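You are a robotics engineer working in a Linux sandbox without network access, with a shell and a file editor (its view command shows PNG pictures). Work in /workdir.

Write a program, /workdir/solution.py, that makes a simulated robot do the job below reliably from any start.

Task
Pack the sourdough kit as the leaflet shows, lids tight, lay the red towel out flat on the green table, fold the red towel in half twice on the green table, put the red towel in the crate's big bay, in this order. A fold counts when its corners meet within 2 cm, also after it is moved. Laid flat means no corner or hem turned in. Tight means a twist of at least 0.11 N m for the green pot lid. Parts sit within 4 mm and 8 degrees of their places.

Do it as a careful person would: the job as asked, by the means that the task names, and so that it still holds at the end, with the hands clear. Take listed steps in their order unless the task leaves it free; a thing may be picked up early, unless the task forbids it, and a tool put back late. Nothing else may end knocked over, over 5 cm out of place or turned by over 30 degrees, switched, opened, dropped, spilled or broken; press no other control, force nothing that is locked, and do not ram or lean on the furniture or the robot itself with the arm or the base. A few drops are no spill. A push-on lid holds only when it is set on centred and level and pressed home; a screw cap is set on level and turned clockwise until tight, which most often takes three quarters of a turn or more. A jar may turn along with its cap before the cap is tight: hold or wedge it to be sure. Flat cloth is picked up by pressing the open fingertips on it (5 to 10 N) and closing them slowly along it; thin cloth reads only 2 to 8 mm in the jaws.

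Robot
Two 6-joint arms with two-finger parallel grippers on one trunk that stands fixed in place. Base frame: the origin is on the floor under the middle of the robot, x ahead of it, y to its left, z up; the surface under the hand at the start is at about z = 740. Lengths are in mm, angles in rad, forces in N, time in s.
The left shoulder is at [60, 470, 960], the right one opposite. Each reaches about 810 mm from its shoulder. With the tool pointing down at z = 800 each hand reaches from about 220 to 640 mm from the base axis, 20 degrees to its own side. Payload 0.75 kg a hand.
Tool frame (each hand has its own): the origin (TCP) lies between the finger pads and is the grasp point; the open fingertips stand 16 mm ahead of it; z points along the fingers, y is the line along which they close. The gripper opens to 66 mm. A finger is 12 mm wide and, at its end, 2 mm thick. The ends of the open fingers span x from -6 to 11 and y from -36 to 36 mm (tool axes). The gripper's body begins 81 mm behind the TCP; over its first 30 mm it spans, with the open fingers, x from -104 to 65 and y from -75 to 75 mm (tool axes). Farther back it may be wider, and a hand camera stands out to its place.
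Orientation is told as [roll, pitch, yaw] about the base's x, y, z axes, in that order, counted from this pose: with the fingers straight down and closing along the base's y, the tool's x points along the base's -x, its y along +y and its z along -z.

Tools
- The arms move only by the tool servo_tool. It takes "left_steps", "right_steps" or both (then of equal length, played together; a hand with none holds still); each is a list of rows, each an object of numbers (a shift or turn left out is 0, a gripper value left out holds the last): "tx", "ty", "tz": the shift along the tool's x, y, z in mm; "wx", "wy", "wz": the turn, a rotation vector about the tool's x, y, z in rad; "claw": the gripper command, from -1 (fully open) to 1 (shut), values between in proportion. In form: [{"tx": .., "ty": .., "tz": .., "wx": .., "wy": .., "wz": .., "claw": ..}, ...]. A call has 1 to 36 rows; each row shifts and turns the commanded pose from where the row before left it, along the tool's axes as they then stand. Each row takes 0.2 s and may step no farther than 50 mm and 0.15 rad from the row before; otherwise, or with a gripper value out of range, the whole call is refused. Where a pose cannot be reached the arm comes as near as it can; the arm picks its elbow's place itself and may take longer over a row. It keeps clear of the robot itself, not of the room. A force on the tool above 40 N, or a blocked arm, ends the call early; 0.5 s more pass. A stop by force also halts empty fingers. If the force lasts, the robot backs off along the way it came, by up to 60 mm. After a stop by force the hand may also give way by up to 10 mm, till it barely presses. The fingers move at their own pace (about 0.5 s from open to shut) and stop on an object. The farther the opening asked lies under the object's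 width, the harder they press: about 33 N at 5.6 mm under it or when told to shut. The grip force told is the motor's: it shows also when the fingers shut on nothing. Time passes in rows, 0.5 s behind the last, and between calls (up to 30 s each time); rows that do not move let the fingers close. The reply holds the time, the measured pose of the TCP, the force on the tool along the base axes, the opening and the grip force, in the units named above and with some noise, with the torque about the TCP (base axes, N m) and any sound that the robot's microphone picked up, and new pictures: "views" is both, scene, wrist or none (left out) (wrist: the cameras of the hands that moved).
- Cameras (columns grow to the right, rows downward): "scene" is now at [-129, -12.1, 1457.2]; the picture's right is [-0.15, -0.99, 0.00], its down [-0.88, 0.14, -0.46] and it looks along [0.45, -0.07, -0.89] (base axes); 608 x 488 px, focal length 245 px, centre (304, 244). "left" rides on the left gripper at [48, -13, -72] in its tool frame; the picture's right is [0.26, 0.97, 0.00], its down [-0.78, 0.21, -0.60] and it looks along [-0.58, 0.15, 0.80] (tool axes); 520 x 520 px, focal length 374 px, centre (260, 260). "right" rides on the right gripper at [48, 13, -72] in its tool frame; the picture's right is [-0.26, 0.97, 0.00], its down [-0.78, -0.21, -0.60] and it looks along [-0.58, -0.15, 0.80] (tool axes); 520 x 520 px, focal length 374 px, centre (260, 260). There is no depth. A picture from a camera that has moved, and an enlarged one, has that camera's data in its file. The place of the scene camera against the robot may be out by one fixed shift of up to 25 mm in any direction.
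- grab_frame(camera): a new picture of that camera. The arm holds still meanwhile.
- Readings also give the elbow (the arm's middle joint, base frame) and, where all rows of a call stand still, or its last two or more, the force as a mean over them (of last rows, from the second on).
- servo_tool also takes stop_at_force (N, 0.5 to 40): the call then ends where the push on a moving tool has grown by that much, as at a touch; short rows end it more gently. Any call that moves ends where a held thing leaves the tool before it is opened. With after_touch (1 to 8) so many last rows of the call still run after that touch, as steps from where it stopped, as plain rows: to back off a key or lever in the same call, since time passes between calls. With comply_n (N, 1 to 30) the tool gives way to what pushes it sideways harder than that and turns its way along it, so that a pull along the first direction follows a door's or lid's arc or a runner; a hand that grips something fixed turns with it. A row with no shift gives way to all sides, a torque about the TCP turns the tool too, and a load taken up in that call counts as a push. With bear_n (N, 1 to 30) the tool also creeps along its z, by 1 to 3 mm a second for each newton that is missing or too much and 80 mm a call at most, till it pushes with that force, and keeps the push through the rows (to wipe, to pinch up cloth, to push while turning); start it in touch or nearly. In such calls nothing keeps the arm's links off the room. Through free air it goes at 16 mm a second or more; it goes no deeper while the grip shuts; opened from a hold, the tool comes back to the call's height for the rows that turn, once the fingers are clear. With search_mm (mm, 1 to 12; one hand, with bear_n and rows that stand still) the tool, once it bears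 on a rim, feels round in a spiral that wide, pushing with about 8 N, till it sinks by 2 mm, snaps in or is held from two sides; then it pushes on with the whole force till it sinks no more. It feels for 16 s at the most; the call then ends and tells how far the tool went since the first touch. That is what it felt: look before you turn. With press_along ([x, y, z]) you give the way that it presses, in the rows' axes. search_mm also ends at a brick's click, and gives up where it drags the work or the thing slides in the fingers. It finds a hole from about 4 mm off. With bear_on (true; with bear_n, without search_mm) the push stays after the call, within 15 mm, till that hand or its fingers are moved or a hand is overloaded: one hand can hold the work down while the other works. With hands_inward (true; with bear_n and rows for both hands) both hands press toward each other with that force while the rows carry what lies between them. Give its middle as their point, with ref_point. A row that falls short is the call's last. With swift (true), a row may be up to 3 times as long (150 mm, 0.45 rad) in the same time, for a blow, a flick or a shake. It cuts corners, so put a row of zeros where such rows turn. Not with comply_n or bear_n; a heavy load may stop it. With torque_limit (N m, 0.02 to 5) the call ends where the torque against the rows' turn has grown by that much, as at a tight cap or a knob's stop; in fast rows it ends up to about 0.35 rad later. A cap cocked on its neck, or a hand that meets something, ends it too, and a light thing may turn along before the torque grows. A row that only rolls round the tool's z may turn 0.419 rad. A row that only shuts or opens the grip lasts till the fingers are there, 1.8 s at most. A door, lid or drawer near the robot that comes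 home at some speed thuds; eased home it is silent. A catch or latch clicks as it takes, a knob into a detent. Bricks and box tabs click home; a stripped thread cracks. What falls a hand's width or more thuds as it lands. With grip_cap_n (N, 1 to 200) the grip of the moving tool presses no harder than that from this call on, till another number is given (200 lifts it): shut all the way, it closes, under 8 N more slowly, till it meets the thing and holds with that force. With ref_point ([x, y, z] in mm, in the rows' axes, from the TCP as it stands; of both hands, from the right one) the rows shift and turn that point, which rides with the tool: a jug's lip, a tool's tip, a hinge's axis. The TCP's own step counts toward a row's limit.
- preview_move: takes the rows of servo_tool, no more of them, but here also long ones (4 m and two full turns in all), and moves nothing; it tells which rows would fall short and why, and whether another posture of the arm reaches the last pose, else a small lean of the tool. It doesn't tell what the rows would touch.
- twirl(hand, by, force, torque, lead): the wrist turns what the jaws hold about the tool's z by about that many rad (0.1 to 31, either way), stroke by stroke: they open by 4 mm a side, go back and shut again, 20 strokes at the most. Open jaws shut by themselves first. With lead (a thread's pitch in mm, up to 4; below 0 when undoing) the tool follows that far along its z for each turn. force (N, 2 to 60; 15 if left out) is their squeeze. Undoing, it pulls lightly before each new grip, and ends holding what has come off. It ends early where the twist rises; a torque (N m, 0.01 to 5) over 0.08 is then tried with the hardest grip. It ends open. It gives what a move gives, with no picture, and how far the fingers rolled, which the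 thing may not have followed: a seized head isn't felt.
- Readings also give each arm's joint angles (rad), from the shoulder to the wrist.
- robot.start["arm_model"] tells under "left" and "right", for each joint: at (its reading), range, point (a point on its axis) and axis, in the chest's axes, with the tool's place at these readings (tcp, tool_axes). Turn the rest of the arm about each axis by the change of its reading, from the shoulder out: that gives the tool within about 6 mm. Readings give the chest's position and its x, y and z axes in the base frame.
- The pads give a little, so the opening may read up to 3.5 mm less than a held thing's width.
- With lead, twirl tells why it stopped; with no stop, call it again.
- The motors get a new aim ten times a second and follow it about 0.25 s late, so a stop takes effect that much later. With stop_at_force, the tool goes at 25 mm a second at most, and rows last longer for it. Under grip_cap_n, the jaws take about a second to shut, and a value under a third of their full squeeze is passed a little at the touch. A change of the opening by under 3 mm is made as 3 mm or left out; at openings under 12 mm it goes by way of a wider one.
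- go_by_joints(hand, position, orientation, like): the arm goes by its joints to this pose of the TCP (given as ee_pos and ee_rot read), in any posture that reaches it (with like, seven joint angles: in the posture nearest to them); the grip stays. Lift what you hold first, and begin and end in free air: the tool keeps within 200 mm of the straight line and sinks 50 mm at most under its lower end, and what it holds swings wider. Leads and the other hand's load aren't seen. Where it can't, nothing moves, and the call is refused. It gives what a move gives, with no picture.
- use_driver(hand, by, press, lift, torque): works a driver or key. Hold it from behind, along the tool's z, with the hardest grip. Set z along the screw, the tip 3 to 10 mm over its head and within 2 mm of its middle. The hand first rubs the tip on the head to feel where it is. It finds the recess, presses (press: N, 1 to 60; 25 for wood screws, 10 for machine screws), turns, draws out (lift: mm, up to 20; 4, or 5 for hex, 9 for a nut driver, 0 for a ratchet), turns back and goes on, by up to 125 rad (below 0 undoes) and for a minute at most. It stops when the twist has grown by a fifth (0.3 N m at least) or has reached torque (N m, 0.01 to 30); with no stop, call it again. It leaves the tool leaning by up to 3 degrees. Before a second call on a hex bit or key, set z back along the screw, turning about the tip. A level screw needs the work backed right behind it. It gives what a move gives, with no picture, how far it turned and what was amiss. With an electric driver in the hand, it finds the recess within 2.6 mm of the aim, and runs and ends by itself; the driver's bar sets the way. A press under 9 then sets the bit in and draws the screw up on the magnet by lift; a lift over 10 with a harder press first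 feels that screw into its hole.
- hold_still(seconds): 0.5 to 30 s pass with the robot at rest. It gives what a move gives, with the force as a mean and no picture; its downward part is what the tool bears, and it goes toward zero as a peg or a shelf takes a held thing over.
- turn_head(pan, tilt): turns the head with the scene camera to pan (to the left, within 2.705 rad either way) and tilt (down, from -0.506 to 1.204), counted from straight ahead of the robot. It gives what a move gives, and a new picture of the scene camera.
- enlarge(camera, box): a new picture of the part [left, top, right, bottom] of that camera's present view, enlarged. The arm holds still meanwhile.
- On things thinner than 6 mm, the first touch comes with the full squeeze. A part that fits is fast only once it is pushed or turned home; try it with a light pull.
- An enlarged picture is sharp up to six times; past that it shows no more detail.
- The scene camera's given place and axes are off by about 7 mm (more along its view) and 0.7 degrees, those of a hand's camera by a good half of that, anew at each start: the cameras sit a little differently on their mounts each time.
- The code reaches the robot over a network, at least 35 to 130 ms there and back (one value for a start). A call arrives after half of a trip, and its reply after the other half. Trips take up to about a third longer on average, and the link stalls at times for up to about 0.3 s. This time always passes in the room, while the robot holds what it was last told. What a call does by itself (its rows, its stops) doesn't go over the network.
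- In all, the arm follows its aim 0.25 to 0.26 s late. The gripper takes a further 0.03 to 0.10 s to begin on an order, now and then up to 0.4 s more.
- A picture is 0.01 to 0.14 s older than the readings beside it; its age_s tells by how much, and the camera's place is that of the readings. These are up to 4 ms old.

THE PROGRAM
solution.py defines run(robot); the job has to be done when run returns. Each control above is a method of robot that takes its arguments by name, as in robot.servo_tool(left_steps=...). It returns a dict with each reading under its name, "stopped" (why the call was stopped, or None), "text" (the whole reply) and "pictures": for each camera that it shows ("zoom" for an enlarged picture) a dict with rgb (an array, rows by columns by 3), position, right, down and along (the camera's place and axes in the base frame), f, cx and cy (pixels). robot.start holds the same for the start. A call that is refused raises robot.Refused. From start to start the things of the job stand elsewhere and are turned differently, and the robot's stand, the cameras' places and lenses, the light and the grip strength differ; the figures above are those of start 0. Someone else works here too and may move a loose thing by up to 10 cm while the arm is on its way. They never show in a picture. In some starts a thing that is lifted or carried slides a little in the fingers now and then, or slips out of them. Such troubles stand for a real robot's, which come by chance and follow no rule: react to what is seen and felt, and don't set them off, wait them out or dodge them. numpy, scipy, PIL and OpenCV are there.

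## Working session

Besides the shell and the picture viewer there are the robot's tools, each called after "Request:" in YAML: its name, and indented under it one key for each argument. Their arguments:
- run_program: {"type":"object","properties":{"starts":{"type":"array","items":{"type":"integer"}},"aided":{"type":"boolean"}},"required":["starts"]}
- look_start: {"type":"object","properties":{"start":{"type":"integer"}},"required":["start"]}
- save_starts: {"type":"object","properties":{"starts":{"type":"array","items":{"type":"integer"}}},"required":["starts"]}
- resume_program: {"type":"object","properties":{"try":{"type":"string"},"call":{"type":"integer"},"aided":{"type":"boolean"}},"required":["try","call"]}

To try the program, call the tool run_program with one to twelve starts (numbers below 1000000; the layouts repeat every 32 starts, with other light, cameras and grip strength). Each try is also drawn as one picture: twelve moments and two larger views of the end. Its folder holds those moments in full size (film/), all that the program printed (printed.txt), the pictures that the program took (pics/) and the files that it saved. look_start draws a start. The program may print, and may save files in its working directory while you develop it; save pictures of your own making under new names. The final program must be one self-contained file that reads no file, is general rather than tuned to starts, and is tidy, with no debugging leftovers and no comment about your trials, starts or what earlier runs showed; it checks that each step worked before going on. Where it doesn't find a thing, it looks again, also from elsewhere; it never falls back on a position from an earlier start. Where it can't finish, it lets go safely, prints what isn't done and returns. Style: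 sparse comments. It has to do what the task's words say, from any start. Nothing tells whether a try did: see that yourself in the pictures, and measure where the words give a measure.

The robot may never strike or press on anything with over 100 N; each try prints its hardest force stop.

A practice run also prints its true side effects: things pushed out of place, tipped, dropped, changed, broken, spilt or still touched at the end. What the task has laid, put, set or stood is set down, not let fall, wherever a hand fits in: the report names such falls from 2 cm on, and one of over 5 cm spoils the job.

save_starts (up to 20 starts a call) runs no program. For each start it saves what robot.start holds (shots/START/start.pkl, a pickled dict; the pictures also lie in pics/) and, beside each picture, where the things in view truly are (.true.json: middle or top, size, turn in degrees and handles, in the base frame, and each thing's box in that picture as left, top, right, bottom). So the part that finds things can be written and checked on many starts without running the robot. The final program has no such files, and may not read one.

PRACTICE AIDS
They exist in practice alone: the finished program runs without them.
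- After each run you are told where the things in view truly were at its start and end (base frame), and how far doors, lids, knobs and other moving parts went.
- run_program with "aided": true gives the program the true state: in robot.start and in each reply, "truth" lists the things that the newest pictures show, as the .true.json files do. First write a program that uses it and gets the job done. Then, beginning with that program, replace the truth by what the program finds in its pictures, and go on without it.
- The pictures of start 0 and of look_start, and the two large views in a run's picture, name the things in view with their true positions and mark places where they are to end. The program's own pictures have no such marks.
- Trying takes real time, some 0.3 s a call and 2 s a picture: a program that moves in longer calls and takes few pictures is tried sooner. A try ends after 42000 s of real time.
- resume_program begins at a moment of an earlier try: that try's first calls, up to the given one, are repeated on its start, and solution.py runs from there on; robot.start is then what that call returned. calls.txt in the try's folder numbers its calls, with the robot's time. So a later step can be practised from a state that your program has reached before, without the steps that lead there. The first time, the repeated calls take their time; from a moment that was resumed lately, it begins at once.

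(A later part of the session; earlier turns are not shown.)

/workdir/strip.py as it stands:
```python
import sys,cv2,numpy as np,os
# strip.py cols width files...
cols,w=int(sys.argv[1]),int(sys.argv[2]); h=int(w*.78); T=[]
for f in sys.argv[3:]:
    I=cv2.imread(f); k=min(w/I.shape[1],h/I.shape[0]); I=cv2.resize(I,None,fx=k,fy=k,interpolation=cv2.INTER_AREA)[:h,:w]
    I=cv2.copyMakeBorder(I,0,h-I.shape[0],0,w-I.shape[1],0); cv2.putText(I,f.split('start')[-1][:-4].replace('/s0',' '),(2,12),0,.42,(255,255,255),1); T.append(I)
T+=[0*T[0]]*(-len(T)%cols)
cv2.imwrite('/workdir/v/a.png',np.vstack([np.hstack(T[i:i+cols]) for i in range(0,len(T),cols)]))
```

```bash
cd /workdir; ls runs | tail -3; cat runs/026_start10/out.txt | cut -c1-240 | grep -v lower; ls runs/026_start10/*.jpg
```

```text
024_start10
025_start10
026_start10
0 0s RESUME 021_start10:172 312.6
3 314s   look area 1.012 flaw 8.3 [395.4 355.6 393.7 354.7] [[268, -133], [623, -134], [623, 259], [268, 261]] [([618, 256], 96), ([270, 263], 85), ([266, -135], 86), ([622, -129], 101)]
3 314s   CLOTH  [[264, -130, 741], [616, -122, 746], [618, 262, 741], [266, 267, 746]] 1.0 757.0 {}
5 314s   look area 1.011 flaw 7.9 [395.3 356.2 393.6 354.6] [[268, -133], [624, -134], [623, 259], [268, 261]] [([620, 254], 97), ([270, 263], 85), ([267, -136], 84), ([622, -130], 101)]
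5 314s   CLOTH  [[264, -130, 741], [616, -122, 746], [618, 262, 741], [266, 267, 746]] 1.0 757.0 {}
10 325s pinch left [324.5 247.7 742. ] lean 0 [-9.8 -1.9 -1.2] 7.2 50.0
10 325s pinch right [ 324.3 -119.7  742. ] lean 0 [-11.2   2.6  -0.9] 7.2 50.0
12 328s   moved True [('left', array([-1.2, -0.3, -0.5]), 2.5, 0, [0.1, -1.3, -3.8]), ('right', array([-0.3, -0.2, -0.6]), 2.2, 0, [-0.2, 0.8, -3.5])]
13 332s   moved True [('left', array([0.5, 0.2, 0.4]), 2.5, 0, [8.4, -5.0, 3.6]), ('right', array([ 0.8, -1.6, -2.2]), 2.2, 4, [-5.7, -9.2, -7.0])]
14 333s   moved True [('left', array([-0.4,  0.7,  0.4]), 2.5, 0, [6.1, -3.7, 2.3]), ('right', array([ 1.2, -0.3,  1.2]), 2.2, 0, [-1.3, -1.7, 0.9])]
15 333s   CLOTH hung [[308, -73, 1051], [334, -58, 753], [469, 301, 770], [446, 297, 1048]] 0.09 1076.0 {}
16 336s   moved True [('left', array([-0.9, -0.9,  0.5]), 2.5, 11, [2.0, -2.5, 2.9]), ('right', array([0.2, 0.2, 0.1]), 2.2, 0, [-5.7, -4.2, 0.2])]
18 336s   look area 0.981 flaw 46.7 [348.1 334.6 497.  367.3] [[331, -83], [652, -179], [830, 284], [466, 237]] [([784, 284], 77), ([487, 287], 98), ([376, -80], 126), ([671, -183], 86), ([685, -149], 136), ([785, 133], 138)]
18 336s   CLOTH  [[472, -133, 895], [398, -58, 741], [485, 294, 741], [617, 233, 894]] 0.48 921.0 {}
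18 336s half [[489.1709608633448, 293.6232788467952], [338.2772712832376, -69.1575822344918]] [ 7.1 40.4] [32 33 32 34 33 34 33 33 34 35 34 35 31 15] off [-0.9 17.3  3. ]
19 338s   moved True [('left', array([-1.7, -0.3, -0.2]), 2.5, 30, [11.9, -5.8, 4.8]), ('right', array([-0.5,  0.2,  0.1]), 2.2, 19, [10.9, 8.9, 6.3])]
20 341s   moved True [('left', array([ 0.6, -0.3,  0.4]), 2.5, 0, [9.3, -3.7, 4.5]), ('right', array([ 1.2, -0.1,  0.3]), 2.2, 4, [-6.1, -10.1, -6.3])]
21 342s   moved True [('left', array([ 0.4, -0.8, -0.2]), 2.5, 0, [8.1, -4.4, 3.8]), ('right', array([ 1. , -0.7,  0.8]), 2.2, 0, [-4.1, -5.7, -3.0])]
22 342s   CLOTH hung [[308, -73, 1051], [342, -63, 757], [455, 303, 764], [450, 294, 1046]] 0.08 1076.0 {}
23 345s   moved True [('left', array([-0.6, -0.9,  3. ]), 2.5, 11, [-0.1, -0.8, 1.4]), ('right', array([0.5, 0.7, 0.8]), 2.2, 0, [0.7, 0.3, 1.7])]
25 345s   look area 1.023 flaw 52.5 [350.4 349.  499.9 382.1] [[324, -84], [660, -180], [836, 287], [457, 239]] [([784, 289], 78), ([477, 288], 97), ([356, -9], 138), ([374, -80], 131), ([675, -182], 92), ([688, -146], 138), ([785, 109], 13
25 345s   CLOTH  [[473, -132, 897], [394, -54, 741], [476, 295, 741], [615, 233, 897]] 0.49 922.0 {}
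25 345s half [[479.2211340969301, 294.0736921781618], [331.6323927745679, -69.93270597754977]] [ 6.7 42.5] [33 32 32 34 34 34 33 34 34 35 34 35 29 15] off [-9.2 17.2  3. ]
26 347s   moved True [('left', array([-0.5, -0.1,  0.8]), 2.5, 30, [12.1, -6.9, 6.0]), ('right', array([ 1. ,  0.2, -0.9]), 2.2, 19, [10.8, 8.9, 5.1])]
27 350s   moved True [('left', array([-0.2, -0.6, -0.1]), 2.5, 0, [8.9, -4.5, 3.1]), ('right', array([ 1.6, -0. ,  0. ]), 2.2, 4, [-6.7, -10.2, -5.9])]
28 351s   moved True [('left', array([-0.8, -0.9, -0.4]), 2.5, 0, [8.4, -4.6, 2.9]), ('right', array([ 0.7, -1.5, -0.9]), 2.2, 0, [-2.6, -5.0, -3.0])]
29 351s   CLOTH hung [[307, -74, 1049], [342, -63, 756], [454, 304, 764], [449, 294, 1046]] 0.08 1074.0 {}
30 354s   moved True [('left', array([-0.3, -0.5,  1.7]), 2.5, 11, [1.9, -1.8, 2.7]), ('right', array([2.3, 0.4, 0.7]), 2.2, 0, [-3.4, -1.4, 0.1])]
32 354s   look area 1.025 flaw 50.2 [355.9 354.6 493.9 373.9] [[320, -83], [661, -181], [831, 281], [459, 243]] [([784, 289], 76), ([478, 288], 98), ([353, -7], 139), ([368, -77], 132), ([677, -182], 92), ([690, -144], 137), ([785, 108], 13
32 354s   CLOTH  [[474, -132, 897], [390, -53, 741], [477, 295, 741], [615, 234, 895]] 0.5 922.0 {}
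32 354s half [[481.0648205213375, 294.5761722248123], [328.0217450493878, -67.09366618660086]] [ 7.  42.4] [33 33 32 33 34 34 34 34 34 34 34 35 31 16] off [-10.1  18.9   3. ]
33 356s   moved True [('left', array([-1.7,  0.2,  0.1]), 2.5, 30, [8.7, -4.4, 2.4]), ('right', array([ 1.6,  1. , -3.2]), 2.2, 19, [9.0, 5.6, 3.1])]
34 359s   moved True [('left', array([-0. , -0.1,  0.4]), 2.5, 0, [9.3, -3.7, 4.7]), ('right', array([1.5, 0.9, 2.7]), 2.2, 4, [0.1, -0.7, 0.1])]
35 360s   moved True [('left', array([-0.5, -0.7, -1. ]), 2.5, 0, [7.8, -5.2, 3.4]), ('right', array([0.7, 0.9, 1.6]), 2.2, 0, [1.3, 0.5, 2.2])]
36 360s   CLOTH hung [[307, -72, 1052], [339, -63, 758], [452, 303, 763], [450, 294, 1045]] 0.08 1077.0 {}
37 363s   moved True [('left', array([-0. ,  0.5,  2.4]), 2.5, 11, [0.1, -0.9, 1.9]), ('right', array([-0.1,  1. ,  2.4]), 2.2, 0, [1.1, 1.0, 2.8])]
39 363s   look area 1.024 flaw 49.5 [350.5 354.7 494.9 371. ] [[323, -83], [664, -181], [825, 286], [457, 240]] [([784, 290], 78), ([477, 288], 99), ([355, -8], 139), ([371, -78], 133), ([676, -182], 86), ([690, -143], 138), ([785, 113], 13
39 363s   CLOTH  [[472, -131, 899], [393, -54, 741], [476, 295, 741], [615, 234, 896]] 0.48 924.0 {}
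40 366s   moved True [('left', array([1.2, 1.3, 0.6]), 2.5, 0, [7.7, -4.5, -3.4]), ('right', array([1.8, 0.9, 2.1]), 2.2, 0, [1.7, 1.6, 2.7])]
41 366s   CLOTH laid [[337, -66, 745], [394, -55, 741], [468, 301, 741], [495, 292, 743]] 0.46 772.0 {}
43 369s   smoothed [('left', array([-23.4,   7.3,   0.5]), 50.5), ('right', array([-16.9,   8.2,  -1.2]), 50.5)]
47 376s   look area 0.473 flaw 37.6 [333.  161.5 443.3 193.1] [[335, -63], [485, -123], [634, 294], [445, 250]] [([620, 259], 79), ([464, 299], 93), ([309, -53], 84), ([492, -120], 86)]
47 376s   CLOTH  [[309, -48, 741], [400, -46, 741], [464, 307, 741], [498, 292, 743]] 0.48 763.0 {}
47 376s fold1 [30 29 26 24 21 20 19 18 19 18 18 24 31 36]
47 376s CHECKPOINT fold1
49 376s   look area 0.473 flaw 35.3 [334.  161.5 440.8 191.6] [[335, -63], [485, -123], [633, 291], [446, 251]] [([620, 259], 79), ([464, 299], 94), ([310, -54], 84), ([492, -120], 86)]
49 376s   CLOTH  [[309, -48, 741], [400, -46, 741], [464, 307, 741], [498, 292, 743]] 0.48 763.0 {}
54 389s   ! servo_tool {'right hand out of reach, approached as far as the arm can': 'row 6 (row 6: joint 2 at its end (1 is at the shoulder); short by 4.0 mm and 0.0 rad)'}
54 389s pinch left [369.9 -15.1 742. ] lean 26 [-3.  -7.6  1.1] 2.0 50.0
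54 389s pinch right [494.  -64.3 742. ] lean 18 [-1.7 -6.8  1.8] 7.0 50.0
56 393s   moved True [('left', array([1.6, 1.3, 0.6]), 2.0, 22, [-0.6, -0.7, -3.4]), ('right', array([0.5, 4.2, 9.2]), 3.5, 31, [13.1, 10.3, 0.7])]
57 398s   moved True [('left', array([-0.8, -1.9,  1.1]), 2.0, 15, [5.7, -5.6, 4.7]), ('right', array([-2.2,  3.7,  9.9]), 3.5, 40, [-0.7, -1.6, -1.5])]
58 399s   moved True [('left', array([-1. , -1.4,  1.1]), 2.0, 15, [5.7, -5.9, 3.5]), ('right', array([-2.8,  2.5,  3.5]), 3.5, 36, [-5.8, -13.0, -8.1])]
59 399s   CLOTH hung [[328, 268, 1098], [295, 114, 1018], [312, 138, 741], [337, 226, 749]] 0.08 1121.0 {}
60 402s   moved True [('left', array([-1.7, -1.1,  1.1]), 2.0, 17, [-10.2, 4.0, -0.3]), ('right', array([-0.2,  2.6, 11.5]), 3.5, 35, [0.0, 1.1, 1.1])]
62 402s   look area 0.629 flaw 40.5 [191.8 446.9 206.  394.7] [[321, -13], [764, 38], [737, 242], [348, 175]] [([730, 282], 118), ([369, 224], 85), ([298, 123], 92), ([296, 36], 109), ([713, 34], 127), ([744, 64], 130), ([770, 222], 137), (
62 402s   CLOTH  [[518, 218, 924], [470, 66, 850], [296, 129, 741], [366, 230, 743]] 0.3 957.0 {}
62 402s half [[424.0472896851106, 242.68501587356855], [272.5283325402481, 58.18675318892794]] [30.8 20.4] [60 58 57 22  2  0  0  0 53 53 53 14  0  0] off [-5.7  2.4  3. ]
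63 404s   moved True [('left', array([-1.9, -4.8,  0.7]), 2.0, 28, [3.1, -3.8, 0.8]), ('right', array([0.2, 3.4, 1.6]), 3.5, 54, [0.2, 1.5, -3.5])]
64 407s   moved True [('left', array([-1.2, -2.1,  1.3]), 2.0, 15, [5.4, -5.1, 4.4]), ('right', array([-1.5,  3.4, 10.2]), 3.5, 40, [-4.6, -7.6, -5.4])]
65 408s   moved True [('left', array([-0.8, -1.5,  1.3]), 2.0, 15, [5.9, -5.4, 3.7]), ('right', array([-2.3,  2.1,  5.5]), 3.5, 36, [-2.5, -5.6, -1.7])]
66 408s   CLOTH hung [[331, 269, 1097], [298, 113, 1019], [308, 129, 741], [333, 226, 751]] 0.09 1123.0 {}
67 411s   moved True [('left', array([-0.7, -0.2,  1.4]), 2.0, 17, [-10.2, 4.5, -1.3]), ('right', array([ 1.1,  3.6, 10.2]), 3.5, 35, [1.9, 2.1, 2.3])]
69 411s   look area 0.635 flaw 35.6 [191.8 446.2 208.8 397.2] [[323, -16], [766, 41], [737, 247], [346, 173]] [([784, 283], 49), ([732, 283], 119), ([364, 219], 86), ([300, 114], 94), ([302, 24], 109), ([712, 35], 129), ([741, 65], 139), ([
69 411s   CLOTH  [[520, 220, 924], [472, 61, 848], [298, 121, 741], [362, 226, 743]] 0.3 954.0 {}
69 411s half [[393.3830713960047, 237.60041010160703], [280.62942696667153, 37.4900882101551]] [23.9 19.7] [73 73 34 10  0  0  0  0 58 59 19  4  0  0] off [-17.  -10.5   3. ]
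70 413s   moved True [('left', array([-1.7, -4.2,  0.5]), 2.0, 28, [0.0, -1.1, -3.5]), ('right', array([0.8, 3. , 2.9]), 3.5, 54, [4.7, 4.1, -0.7])]
71 416s   moved True [('left', array([-0.8, -1.6,  1.4]), 2.0, 15, [6.1, -5.0, 4.0]), ('right', array([-0.4,  2.9,  8.5]), 3.5, 40, [-5.7, -11.8, -8.0])]
72 418s   moved True [('left', array([ 0.1, -1.1,  1.3]), 2.0, 15, [5.9, -5.0, 4.2]), ('right', array([-1.3,  2.2,  2.2]), 3.5, 36, [-5.8, -11.0, -6.6])]
73 418s   CLOTH hung [[332, 270, 1096], [294, 110, 1015], [307, 126, 741], [331, 236, 751]] 0.09 1120.0 {}
74 420s   moved True [('left', array([-0.6, -0.9,  1.7]), 2.0, 17, [-11.2, 5.5, -2.2]), ('right', array([ 1.3,  2.6, 11.3]), 3.5, 35, [1.0, 1.8, 3.0])]
76 420s   look area 0.646 flaw 41.9 [198.1 464.6 207.8 383.9] [[315, -14], [776, 38], [724, 239], [344, 181]] [([734, 283], 116), ([358, 220], 86), ([296, 116], 93), ([297, 22], 106), ([715, 35], 132), ([746, 64], 132), ([773, 222], 136), (
76 420s   CLOTH  [[521, 219, 924], [486, 69, 847], [295, 122, 741], [355, 227, 743]] 0.31 957.0 {}
76 420s half [[384.91088096738133, 237.56727405645273], [275.78001249696695, 34.94057805312948]] [22.1 20.4] [75  0 36  8  0  0  0  0 61 60 20  4  0  0] off [-23.7 -11.7   3. ]
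77 422s   moved True [('left', array([-2. , -3.3, -0. ]), 2.0, 28, [0.4, -1.5, -1.6]), ('right', array([ 0.5,  3.6, -0.3]), 3.5, 54, [2.1, 2.1, -2.4])]
78 425s   moved True [('left', array([-0.6, -1.4,  1.7]), 2.0, 15, [5.7, -5.1, 5.0]), ('right', array([-1.3,  3.5, 10. ]), 3.5, 40, [-4.8, -10.8, -7.6])]
79 427s   moved True [('left', array([-0.6, -0.9,  1. ]), 2.0, 15, [5.7, -4.2, 3.5]), ('right', array([-1.6,  3.8,  5.5]), 3.5, 36, [2.1, 3.8, 1.9])]
80 427s   CLOTH hung [[332, 270, 1096], [293, 112, 1017], [304, 134, 741], [333, 229, 750]] 0.09 1123.0 {}
81 429s   moved True [('left', array([-0.9, -0.5,  2.9]), 2.0, 17, [-10.6, 4.1, -2.6]), ('right', array([ 2.5,  3. , 13.4]), 3.5, 35, [1.2, 1.1, 2.1])]
83 429s   look area 0.643 flaw 42.3 [195.1 461.1 208.7 395.8] [[327, -18], [784, 40], [732, 242], [342, 175]] [([784, 283], 53), ([736, 284], 114), ([361, 216], 86), ([304, 118], 93), ([304, 20], 99), ([720, 36], 133), ([751, 65], 138), ([7
83 429s   CLOTH  [[521, 219, 925], [486, 65, 849], [303, 126, 741], [359, 223, 743]] 0.3 958.0 {}
84 433s   moved True [('left', array([1.9, 1.2, 0.7]), 2.0, 16, [5.7, -4.9, -4.4]), ('right', array([ 1.7,  4.6, 11.6]), 3.5, 29, [1.4, 1.3, 3.5])]
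85 433s   CLOTH laid [[392, 235, 746], [357, 106, 754], [300, 131, 741], [364, 226, 743]] 0.27 785.0 {}
87 437s   smoothed [('left', array([-20.4,  10.6,   1.6]), 49.0), ('right', array([-25. ,   9.8,   2.8]), 50.2)]
91 444s   look area 0.290 flaw 39.4 [221.2 227.3 205.4 169.7] [[246, 29], [472, 10], [503, 213], [334, 232]] [([494, 220], 88), ([353, 244], 134), ([316, 229], 114), ([264, 77], 139), ([290, 23], 107), ([475, 29], 116)]
91 444s   CLOTH  [[347, 249, 751], [334, 110, 744], [277, 130, 741], [317, 237, 742]] 0.29 775.0 {}
91 444s CHECKPOINT fold2
97 444s drag [ 467.4 -481.2  777.7] [-111.9  194.4    0.     0.     0.   -38.7] 239.22933557974574 34.90376312524367 crate to [ 473.7 -246.8  740. ]
100 450s   sight right [-0.   0.1 -0.1  0.  -0.  -0. ] chi 0.1 held 0.00 {'crate': 0.7, 'table': 0.7}
106 460s drawn [-2.4 -0.2 -1.5] 5.8 [2.5, -1.5, -5.7]
117 469s   TRUE crate [469.0, -243.0, 758.0] tilt 0 yaw 26.0 est-true [ 1.3 -1.  -0. ] tilt 0.0 yaw 26.0 {}
117 469s drag [ 313.7 -112.9  777.7] [-22.4  38.8   0.    0.    0.   -2.1] 35.11333736900478 9.180501160222507 crate to [ 444.7 -216.6  740. ]
120 476s   sight right [ 0.  -0.   0.2 -0.  -0.1  0. ] chi 0.6 held 0.00 {'crate': 0.9}
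126 484s drawn [10.6 -7.6 -2.6] 6.0 [-0.4, -9.9, 0.3]
137 493s   TRUE crate [446.0, -217.0, 758.0] tilt 0 yaw 22.0 est-true [ 1.7 -1.4 -0. ] tilt 0.0 yaw 22.4 {}
137 493s CHECKPOINT fetched
139 493s   look area 0.290 flaw 39.8 [221.9 227.7 204.9 169.6] [[245, 29], [473, 10], [503, 213], [334, 232]] [([495, 219], 87), ([351, 244], 135), ([317, 229], 115), ([265, 78], 138), ([290, 23], 108), ([476, 29], 116)]
139 493s   CLOTH  [[347, 249, 751], [334, 110, 744], [277, 130, 741], [317, 237, 742]] 0.29 775.0 {}
144 507s pinch left [384.1 195.6 742. ] lean 14 [-8.9 -1.6  0.9] 6.0 50.0
144 507s pinch right [306.6  17.9 742. ] lean 23 [-4.6 -0.  -0.6] 1.8 50.0
146 510s   moved True [('left', array([ 0.5, -0.2, -0.2]), 4.5, 14, [-0.6, 0.2, -3.7]), ('right', array([1.5, 2.7, 1.9]), 1.8, 21, [0.1, 0.0, -4.7])]
147 515s   moved True [('left', array([ 0.1,  0. , -1.8]), 4.5, 28, [11.3, -12.0, 0.5]), ('right', array([4.6, 3.7, 4.7]), 1.8, 13, [0.0, 0.5, 1.9])]
148 516s   moved True [('left', array([1. , 1. , 1.4]), 4.5, 26, [-9.7, 10.3, -2.1]), ('right', array([4. , 2.2, 3.5]), 1.8, 12, [0.1, -0.9, 1.7])]
149 516s   CLOTH hung [[473, -7, 905], [497, -128, 868], [478, -175, 873], [455, -34, 886]] 0.15 924.0 {}
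150 519s   moved True [('left', array([1.2, 1.3, 2. ]), 4.5, 24, [1.2, -0.9, 1.7]), ('right', array([5.5, 2.7, 3.1]), 1.8, 10, [6.3, 2.9, -4.3])]
152 522s   smoothed [('left', array([-10.9,  -4.1,   0.1]), 50.5), ('right', array([-19.3,  -7.9,  -0.3]), 49.5)]
156 529s   look area 0.278 flaw 10.5 [223.9 217.9 166.1 178.7] [[435, -274], [598, -129], [477, -15], [313, -86]] [([485, -10], 104), ([320, -81], 93), ([442, -275], 90), ([593, -128], 91)]
156 529s   CLOTH  [[320, -67, 746], [428, -154, 749], [409, -211, 746], [326, -94, 746]] 0.25 807.0 {}
runs/026_start10/d0097_survey.jpg
runs/026_start10/d0100_right.jpg
runs/026_start10/d0117_survey.jpg
runs/026_start10/d0120_right.jpg
runs/026_start10/d0137_survey.jpg
runs/026_start10/s0003_look.jpg
runs/026_start10/s0005_look.jpg
runs/026_start10/s0015_hung.jpg
runs/026_start10/s0018_look.jpg
runs/026_start10/s0022_hung.jpg
runs/026_start10/s0025_look.jpg
runs/026_start10/s0029_hung.jpg
runs/026_start10/s0032_look.jpg
runs/026_start10/s0036_hung.jpg
runs/026_start10/s0039_look.jpg
runs/026_start10/s0041_laid.jpg
runs/026_start10/s0047_look.jpg
runs/026_start10/s0049_look.jpg
runs/026_start10/s0059_hung.jpg
runs/026_start10/s0062_look.jpg
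runs/026_start10/s0066_hung.jpg
runs/026_start10/s0069_look.jpg
runs/026_start10/s0073_hung.jpg
runs/026_start10/s0076_look.jpg
runs/026_start10/s0080_hung.jpg
runs/026_start10/s0083_look.jpg
runs/026_start10/s0085_laid.jpg
runs/026_start10/s0091_look.jpg
runs/026_start10/s0139_look.jpg
runs/026_start10/s0149_hung.jpg
runs/026_start10/s0156_look.jpg
```

```bash
cd /workdir && R=runs/026_start10; python3 strip.py 3 560 $R/s0015_hung.jpg $R/s0018_look.jpg $R/s0041_laid.jpg $R/s0047_look.jpg $R/s0059_hung.jpg $R/s0062_look.jpg $R/s0091_look.jpg $R/s0149_hung.jpg $R/s0156_look.jpg
```

```text
(no output)
```

View /workdir/v/a.png

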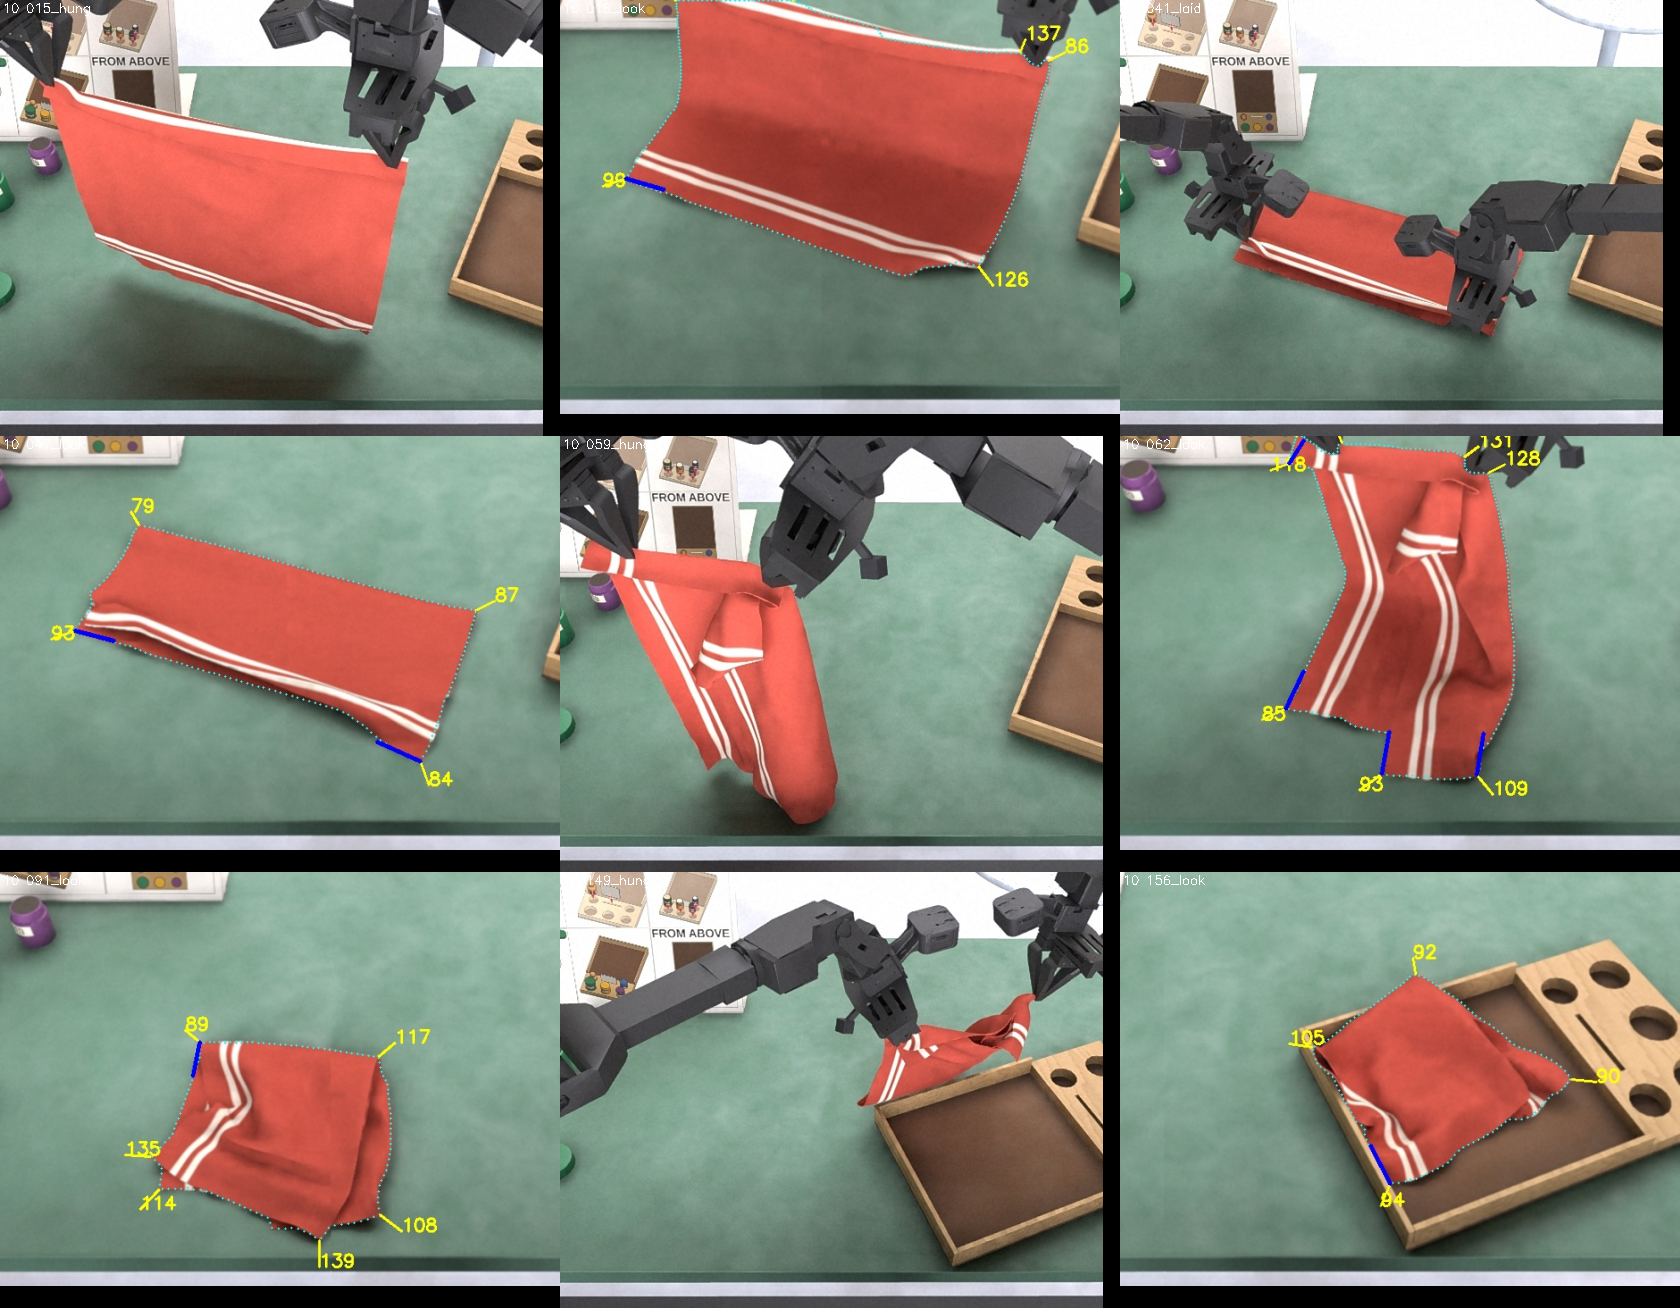

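```bash
cd /workdir && ls runs | awk -F_ '{c[$1]++} END{for(k in c) print k,c[k]}' | sort | tail -14 | tr '\n' ';'; echo; cat dev/x7.py dev/x8.py; grep -v lower runs/024_start10/out.txt | cut -c1-200 | head -70
```

```text
015.py 1;016 1;017 1;018 1;019 8;019.py 1;020 1;021 12;021.py 1;022 1;023 1;024 1;025 1;026 1;
def run(robot):
    rig = Rig(robot); rig.face(0, 0.85)
    def P(arm, span, lean, flip=False, z=950):
        yaw = -arm.sign * np.pi / 2
        R = downward(yaw + np.pi, -lean * DEG) if flip else downward(yaw, lean * DEG)
        return pose(np.array([330, arm.sign * span / 2, z]) - R @ TIP, R)
    rig.go({a: P(a, 330, 25) for a in rig.arms}, rest=2)
    for ll, lr in ((0, 0), (10, 10), (20, 20), (25, 25), (0, 36), (10, 36), (0, 45)):
        rig.go({rig.left: P(rig.left, 330, ll), rig.right: P(rig.right, 330, lr)}, rest=1)
        rows = {}
        for a in rig.arms:
            d = a.command[:3, :3].T @ (-a.sign * 4 * Y)
            rows[a.side + '_steps'] = [dict(tx=float(d[0]), ty=float(d[1]), tz=float(d[2]))] * 36
        r = robot.preview_move(**rows); log(ll, lr, r['text'][:600])
        if ll == lr and ll in (0, 25): snap(rig, 'h%d' % ll)
    rig.go({a: P(a, 150, 27) for a in rig.arms}, rest=2, speed=80); snap(rig, 'close', ['left']); log([a.miss(P(a, 150, 27)) for a in rig.arms])
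    R = spin(-0.9 * Y)
    rig.go({a: pose((330, 0, 950), R) @ pose((-330, 0, -950)) @ P(a, 150, 27) for a in rig.arms}, rest=2, speed=80); snap(rig, 'side')
def reach2(arm, point, R):
    options = []
    for lean in range(0, 70, 2):
        L = spin(lean * DEG * np.cross(heading(arm.radial(point)), Z)) @ R
        T = pose(point - L @ TIP, L)
        options.append((arm.strain(T), T))
        if options[-1][0] < 0.6: break
    return min(options, key=first)[1]
class F2(Folder):
    def state(self):
        l, r = (carry(a.tool, TIP) for a in self.rig.arms)
        return np.r_[(l + r) / 2 - TABLE * Z, bearing(l - r) - np.pi / 2, norm(l - r), self.leans]
    def poses(self, b):
        return {a: reach2(a, b[:3] + TABLE * Z + a.sign * b[4] / 2 * heading(b[3] + np.pi / 2), downward(b[3] - a.sign * np.pi / 2, lean * DEG)) for a, lean in zip(self.rig.arms, b[5:])}
    def sweep(self, *bars, speed=140, rest=0):
        last, legs = self.bar, []
        for b in bars:
            b = np.r_[b, self.width, self.goal_leans]
            n = int(max((norm(b[:3] - last[:3]) + abs(b[3] - last[3]) * b[4] / 2) / (0.2 * speed), abs(b[3] - last[3]) / 0.09)) + 1
            legs += [self.poses(x) for x in np.linspace(last, b, n + 1)[1:]]; last = b
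        self.bar = last
        ok = self.rig.go(*legs, speed=240, rest=rest, touching=True)
        log('  swept', ok, [(arm.side, arm.miss(T), arm.width, int(180 - tilt(T) / DEG), self.rig.reply[arm.side + '_ft_force']) for arm, T in legs[-1].items()])
    def taut(self, b):
        self.width += 6
        while True:
            self.sweep(b)
            if self.span() < self.width - 7 or self.width > 420: break
            self.width += 8
        log('span', self.width, self.span()); self.width = self.span() + 2
    def grab(self, points, leans, way=None, gape=GAPE):
        l, r = points; self.leans = self.goal_leans = leans; self.width = norm(l - r)
        b = np.r_[(l + r)[:2] / 2, 2, bearing(l - r) - np.pi / 2, self.width, leans]
        poses = self.poses(b); shift = 0 * Z if way is None else gape / 2 * way
        self.jaws(poses, [gape])
        Relief(self.scene, 'towel').travel(self.poses(b + [0, 0, 70, 0, 70 * (self.width < 200), 0, 0]), 0)
        self.rig.go(self.poses(b + [0, 0, 35, 0, 0, 0, 0]), speed=120)
        self.bear(poses, 9)
        for arm, T in poses.items(): log('bear', arm.side, arm.miss(T), 'strain %.2f' % arm.strain(T), 'side tilt %.1f' % (T[2, 1] / DEG))
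        if self.width < 200: snap(self.rig, 'bear', ['left', 'right'])
        self.jaws(poses, np.linspace(gape, 0, 7)[1:], {arm: shift for arm in poses})
        self.rig.go({arm: shifted(T, shift + 12 * Z) for arm, T in poses.items()}, speed=50)
        if any(arm.width > 4 for arm in poses): self.jaws(poses, [0])
        for arm, T in poses.items(): log('pinch', arm.side, carry(T, TIP), 'yaw 0 lean 0', arm.miss(T), arm.width, gape)
        self.yaws = dict.fromkeys(poses, 0); self.bar = b; b[:3] += shift + 12 * Z
    def drape(self, end, angle, length, leans):
        """Lifts, turns and lays down toward the robot."""
        b = self.bar
        self.sweep(np.r_[b[:2], length + 45, b[3]])
        self.goal_leans = leans
        at = lambda back, z: np.r_[np.add(end, back * heading(angle)[:2]), z, angle]
        self.taut(at(length * 0.7, length + 45))
        self.sweep(at(length + 22, length + 25), rest=4)
        snap(self.rig, 'hung')
        self.sweep(at(length + 18, length + 3), at(length - 50, length - 45), at(18, 26), at(0, 12), speed=110)
        snap(self.rig, 'laid')
    def fold1(self):
        c = self.look().corners()
        self.grab([end + 18 * unit(c.mean(0) - end) for end in (c[2:].mean(0), c[:2].mean(0))], (0, 0))
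        self.drape((365, 82), 25 * DEG, (SHORT - GAPE) / 2, (0, 0))
        self.slip_off(-heading(25 * DEG))
    def fold2(self):
        c = self.look(5).corners()
        self.grab([end + 14 * unit(c.mean(0) - end) for end in (c[1:3].mean(0), c[[0, 3]].mean(0))], (15, 31))
        self.drape((335, 130), 0, (LONG - GAPE) / 2, (20, 27))
        self.slip_off(-X)
    def again(self, depth):
        c = self.look(8).corners(); u = unit(c[3] + c[2] - c[0] - c[1]); way = np.cross(u, Z)
        self.grab([c[3] - 14 * u + (depth - GAPE / 2) * way, c[0] + 14 * u + (depth - GAPE / 2) * way], (20, 27), way)
        self.drape((335, 60), 0, LONG / 2 - depth, (20, 27))
        self.slip_off(-X)
def run(robot):
    rig, s, more = restore(robot); f = F2(rig, s)
    try:
        f.fold1(); checkpoint(s, 'fold1')
        f.fold2(); checkpoint(s, 'fold2')
        f.again(36); f.look(8)
    except Trouble as e: log('TROUBLE', e)
0 0s RESUME 021_start10:172 312.6
3 314s   look area 1.028 flaw 6.7 [396.3 358.6 392.3 353.3] [[268, -134], [626, -133], [622, 258], [268, 262]] [([619, 256], 97), ([270, 263], 85), ([265, -135], 86), ([622, -129], 101)]
3 314s   CLOTH  [[264, -130, 741], [616, -122, 746], [618, 262, 741], [266, 267, 746]] 1.0 757.0 {}
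7 322s bear left [-2.2  0.9 -1. ] strain 0.00 side tilt 0.0
7 322s bear right [ 0.3 -3.9 -0.9] strain 0.00 side tilt 0.0
8 325s   ! servo_tool {'stopped': 'stopped in row 5 (left hand): the held thing left the tool; the commanded pose is now the measured one'}
10 328s pinch left [445.5 242.6 742. ] yaw 0 lean 0 [ 1.9 -1.8 18. ] 2.0 50.0
10 328s pinch right [ 447.3 -115.8  742. ] yaw 0 lean 0 [ 4.2  1.6 23.2] 0.0 50.0
11 330s   swept True [('left', array([-2.4, -0.9,  0.7]), 2.0, 0, [-0.3, -0.6, -4.1]), ('right', array([-3.6, -1.7,  1.6]), 0.0, 0, [0.0, -0.8, -5.1])]
12 333s   swept True [('left', array([-0.7, -0.2, -0.5]), 2.0, 0, [6.0, -3.8, 1.0]), ('right', array([-2.2, -2.9,  5.6]), 0.0, 24, [-11.6, -10.4, -3.3])]
13 334s   swept True [('left', array([-0.5,  0.5, -0.8]), 2.0, 0, [5.5, -3.9, -1.1]), ('right', array([-2.8,  1.7,  6.2]), 0.0, 24, [-3.0, -3.4, -1.3])]
14 335s   swept True [('left', array([-0.7,  0.1, -1.2]), 2.0, 0, [5.2, -3.9, -1.1]), ('right', array([-1.5,  2.4,  5.7]), 0.0, 24, [6.2, 4.8, 3.4])]
15 335s   swept True [('left', array([-1.6,  0.2, -0.3]), 2.0, 0, [5.2, -3.8, 0.2]), ('right', array([-3.4,  0.6, -7. ]), 0.0, 24, [10.3, 9.6, 2.9])]
16 336s   swept True [('left', array([-1.3, -0. , -0.3]), 2.0, 0, [6.2, -3.5, -0.3]), ('right', array([-2. ,  1.3,  3.2]), 0.0, 24, [6.8, 7.8, -0.3])]
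17 337s   swept True [('left', array([-1.2, -0.2, -1.2]), 2.0, 0, [5.0, -3.5, -0.5]), ('right', array([-1.7,  2.1,  2.6]), 0.0, 24, [6.3, 5.9, 1.8])]
18 338s   swept True [('left', array([-1.7, -0.5, -0.6]), 2.0, 0, [4.4, -4.6, 0.0]), ('right', array([-1.9,  1.3, -3.6]), 0.0, 24, [5.3, 5.6, -0.6])]
19 339s   swept True [('left', array([-0.9,  0.4, -0.9]), 2.0, 0, [6.0, -4.0, -0.8]), ('right', array([-3. , -0.1,  5.8]), 0.0, 21, [-11.3, -10.0, -3.0])]
19 339s span 420.30868154824265 419.9174887250715
20 341s   swept True [('left', array([0.1, 0.3, 0.3]), 2.0, 0, [-6.2, 1.5, -0.9]), ('right', array([-2.5, -0.3,  7. ]), 0.0, 38, [-11.9, -9.6, -0.8])]
21 341s   CLOTH hung [[273, 58, 741], [585, 109, 745], [433, 404, 755], [422, 396, 752]] 0.49 919.0 {}
22 344s   swept True [('left', array([ 4.9, -1. , -1. ]), 2.0, 0, [1.8, 0.1, 4.0]), ('right', array([1.8, 3.1, 3.2]), 0.0, 0, [9.6, 8.4, -4.1])]
23 344s   CLOTH laid [[272, 55, 741], [586, 110, 745], [359, 417, 741], [365, 374, 746]] 0.57 787.0 {}
26 353s CHECKPOINT fold1
28 353s   look area 0.571 flaw 50.7 [197.2 286.6 459.9 273.4] [[338, 15], [618, 77], [362, 459], [273, 201]] [([360, 410], 95), ([264, 281], 97), ([273, 49], 86), ([451, 12], 138), ([587, 100], 99)]
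28 353s   CLOTH  [[272, 55, 741], [586, 110, 745], [360, 418, 741], [367, 375, 746]] 0.57 787.0 {}
33 366s bear left [-2.  -0.7  0.1] strain 0.00 side tilt 0.0
33 366s bear right [-0.   0.7  0.7] strain 0.00 side tilt 0.0
35 370s pinch left [479.6 259.7 742. ] yaw 0 lean 0 [-1.9 -1.9 10.5] 2.0 50.0
35 370s pinch right [316.4 117.5 742. ] yaw 0 lean 0 [-1.5  1.9 12.2] 2.5 50.0
36 373s   swept True [('left', array([-3.3,  1.2, -0.2]), 2.0, 15, [0.7, -0.5, -3.5]), ('right', array([-2.9, -5.3, -0.1]), 2.5, 31, [-0.4, 0.1, -3.3])]
37 375s   swept True [('left', array([-2.1,  3. ,  0.3]), 2.0, 20, [7.8, -2.5, 0.2]), ('right', array([-1.6, -7.2,  1. ]), 2.2, 28, [-10.2, -9.6, -3.1])]
38 376s   swept True [('left', array([-1.3,  0. ,  0.2]), 2.0, 20, [5.3, -2.8, 1.0]), ('right', array([-2.5, -2.7, -0.8]), 2.2, 28, [6.7, 7.4, 2.5])]
39 377s   swept True [('left', array([-0.2,  0.9, -2.2]), 2.0, 20, [5.1, -3.0, 0.6]), ('right', array([ -1.7,  -3.4, -10.8]), 2.2, 28, [11.6, 10.9, 2.0])]
40 378s   swept True [('left', array([ 0.6,  0.6, -2.8]), 2.0, 20, [7.2, -4.0, -0.2]), ('right', array([-3.7, -4.7, -1.2]), 2.2, 27, [-8.9, -8.1, -3.7])]
41 378s   swept True [('left', array([-0.8,  0.2,  3.8]), 2.0, 20, [7.2, -3.1, 0.6]), ('right', array([-2.5, -2.9, -5.3]), 2.2, 27, [7.9, 8.7, 2.6])]
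42 379s   swept True [('left', array([-0.1,  0.9,  1.9]), 2.0, 20, [1.9, -1.4, 1.4]), ('right', array([-2.8, -2.6,  2.6]), 2.2, 27, [11.8, 10.5, 1.4])]
43 380s   swept True [('left', array([0.1, 0.6, 0.5]), 2.0, 20, [3.1, -1.8, 0.4]), ('right', array([-2.3, -3.3, -8.4]), 2.2, 27, [10.9, 10.8, 1.0])]
44 381s   swept True [('left', array([ 1. ,  0.2, -0.1]), 2.0, 20, [5.2, -1.1, 0.9]), ('right', array([-2.8, -2.4,  3.1]), 2.2, 27, [10.9, 9.9, 1.7])]
45 381s   swept True [('left', array([ 0.1,  0.8, -3. ]), 2.0, 20, [6.2, -2.4, 1.7]), ('right', array([-2.4, -2.2, -2. ]), 2.2, 27, [4.3, 4.7, 1.1])]
46 382s   swept True [('left', array([-0.4,  0.7, -2.7]), 2.0, 20, [5.8, -3.2, -1.1]), ('right', array([-3.1, -3.1, -2.3]), 2.2, 27, [11.2, 10.3, 1.7])]
47 383s   swept True [('left', array([-0.3,  1.5,  2.5]), 2.0, 20, [7.5, -2.8, 0.4]), ('right', array([-2.1, -2.8, -7.7]), 2.2, 27, [8.2, 8.7, 1.1])]
48 384s   swept True [('left', array([-0.7,  0.7,  0.8]), 2.0, 20, [0.9, -1.7, 1.2]), ('right', array([-2. , -2.4,  2.9]), 2.2, 27, [10.6, 9.9, 0.7])]
49 384s   swept True [('left', array([0.2, 0.2, 1.1]), 2.0, 20, [1.8, -1.5, 0.4]), ('right', array([-2.5, -2.5, -4. ]), 2.2, 27, [7.0, 6.9, 1.5])]
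50 385s   swept True [('left', array([ 0.5, -0. , -0.1]), 2.0, 20, [3.9, -2.2, 2.0]), ('right', array([-3.1, -1.2, -4.6]), 2.2, 27, [9.5, 9.1, 1.4])]
51 386s   swept True [('left', array([ 0.2, -0.7, -1.2]), 2.0, 20, [4.1, -1.9, 1.3]), ('right', array([-3.7, -0.8,  4.8]), 2.2, 27, [10.0, 9.5, 1.0])]
52 387s   swept True [('left', array([-0.7, -1.7, -2.6]), 2.0, 20, [7.3, -3.1, -0.7]), ('right', array([-4.2,  0.8, -0.8]), 2.2, 27, [5.3, 6.7, 2.8])]
53 388s   swept True [('left', array([-1.1, -2.1,  1.3]), 2.0, 20, [7.2, -4.9, -0.2]), ('right', array([-5.3,  2.1, -7. ]), 2.2, 27, [8.5, 9.7, 0.8])]
54 388s   swept True [('left', array([-1.4, -4.5,  0.9]), 2.0, 20, [2.1, -4.6, 1.4]), ('right', array([-6.4,  3.5,  6.3]), 2.2, 27, [8.6, 10.9, 0.5])]
54 388s span 358.4407099400803 350.5963384604437
55 390s   swept True [('left', array([-4.9, -4.2,  1.2]), 2.0, 20, [-8.7, -0.5, -1.4]), ('right', array([-7.9,  0.6,  2.9]), 2.2, 29, [-10.7, -6.4, -2.0])]
56 390s   CLOTH hung [[529, -93, 898], [529, 226, 785], [536, 343, 759], [453, 129, 741]] 0.19 956.0 {}
57 394s   swept True [('left', array([ 1.8, -1.8, -1.6]), 2.0, 20, [1.9, -1.9, 3.3]), ('right', array([0.2, 2.3, 1. ]), 2.2, 27, [2.4, 3.0, 2.3])]
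58 394s   CLOTH laid [[369, -95, 741], [474, 231, 767], [500, 358, 741], [449, 130, 741]] 0.44 772.0 {}
61 403s CHECKPOINT fold2
63 403s   look area 0.477 flaw 25.0 [403.8 178.5 358.1 195.1] [[300, -70], [459, 9], [510, 364], [317, 333]] [([498, 355], 89), ([326, 331], 113), ([314, -49], 123), ([362, -76], 86), ([470, 15], 135)
63 403s   CLOTH  [[364, -72, 741], [477, 237, 767], [501, 365, 741], [448, 134, 741]] 0.48 768.0 {}
68 414s bear left [-0.9 -0.5  1.1] strain 0.37 side tilt 0.0
68 414s bear right [-0.4 -1.2  1.3] strain 0.52 side tilt 0.0
70 417s pinch left [327.4 318.3 742. ] yaw 0 lean 0 [24.6 -2.9 12.4] 3.0 50.0
70 417s pinch right [312.4 -57.3 742. ] yaw 0 lean 0 [22.8 -3.8 10.7] 0.0 50.0
71 419s   swept True [('left', array([-3.6,  2.7, -0.6]), 3.0, 20, [-0.9, -0.4, -4.3]), ('right', array([-2.5, -3.5,  0.6]), 0.0, 27, [-0.5, 0.3, -2.8])]
72 420s   swept True [('left', array([-3.8,  3.1,  2.9]), 3.0, 20, [-6.3, 3.5, -1.9]), ('right', array([-0.7, -3.5,  1.4]), 0.0, 27, [-7.4, -4.3, -1.6])]
73 421s   swept True [('left', array([-0.4,  0.5,  3.6]), 3.0, 20, [0.4, -0.7, 0.7]), ('right', array([-0.4,  0.7,  1.9]), 0.0, 27, [0.8, 1.7, 1.9])]
74 422s   swept True [('left', array([-1. ,  1.9,  0.4]), 3.0, 20, [3.4, -2.9, 1.4]), ('right', array([-1.9, -0.7, -5.9]), 0.0, 27, [3.9, 2.8, -0.9])]
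75 423s   swept True [('left', array([-0.9,  2.2, -0.9]), 3.0, 20, [5.0, -2.7, 1.4]), ('right', array([-0.2,  0.1,  5.8]), 0.0, 27, [4.3, 2.5, -1.8])]
76 424s   swept True [('left', array([-0.6,  1.2, -1.2]), 3.0, 20, [7.5, -3.1, -0.7]), ('right', array([-0.5, -0.1,  2. ]), 0.0, 27, [3.2, 3.0, 2.1])]
77 424s   swept True [('left', array([-2.6,  2.5,  2. ]), 3.0, 20, [7.0, -3.0, -0.1]), ('right', array([-0. , -0.6, -1.4]), 0.0, 27, [4.5, 3.2, 1.4])]
77 424s span 421.87602843008807 424.97000455225503
78 426s   swept True [('left', array([-2.9,  2.7,  4.6]), 3.0, 20, [-7.1, 1.3, -1.1]), ('right', array([-1.8, -3. ,  3. ]), 0.0, 27, [-9.7, -4.1, -1.5])]
79 426s   CLOTH hung [[332, 41, 741], [519, 263, 763], [454, 344, 802], [415, 246, 741]] 0.22 940.0 {}
```

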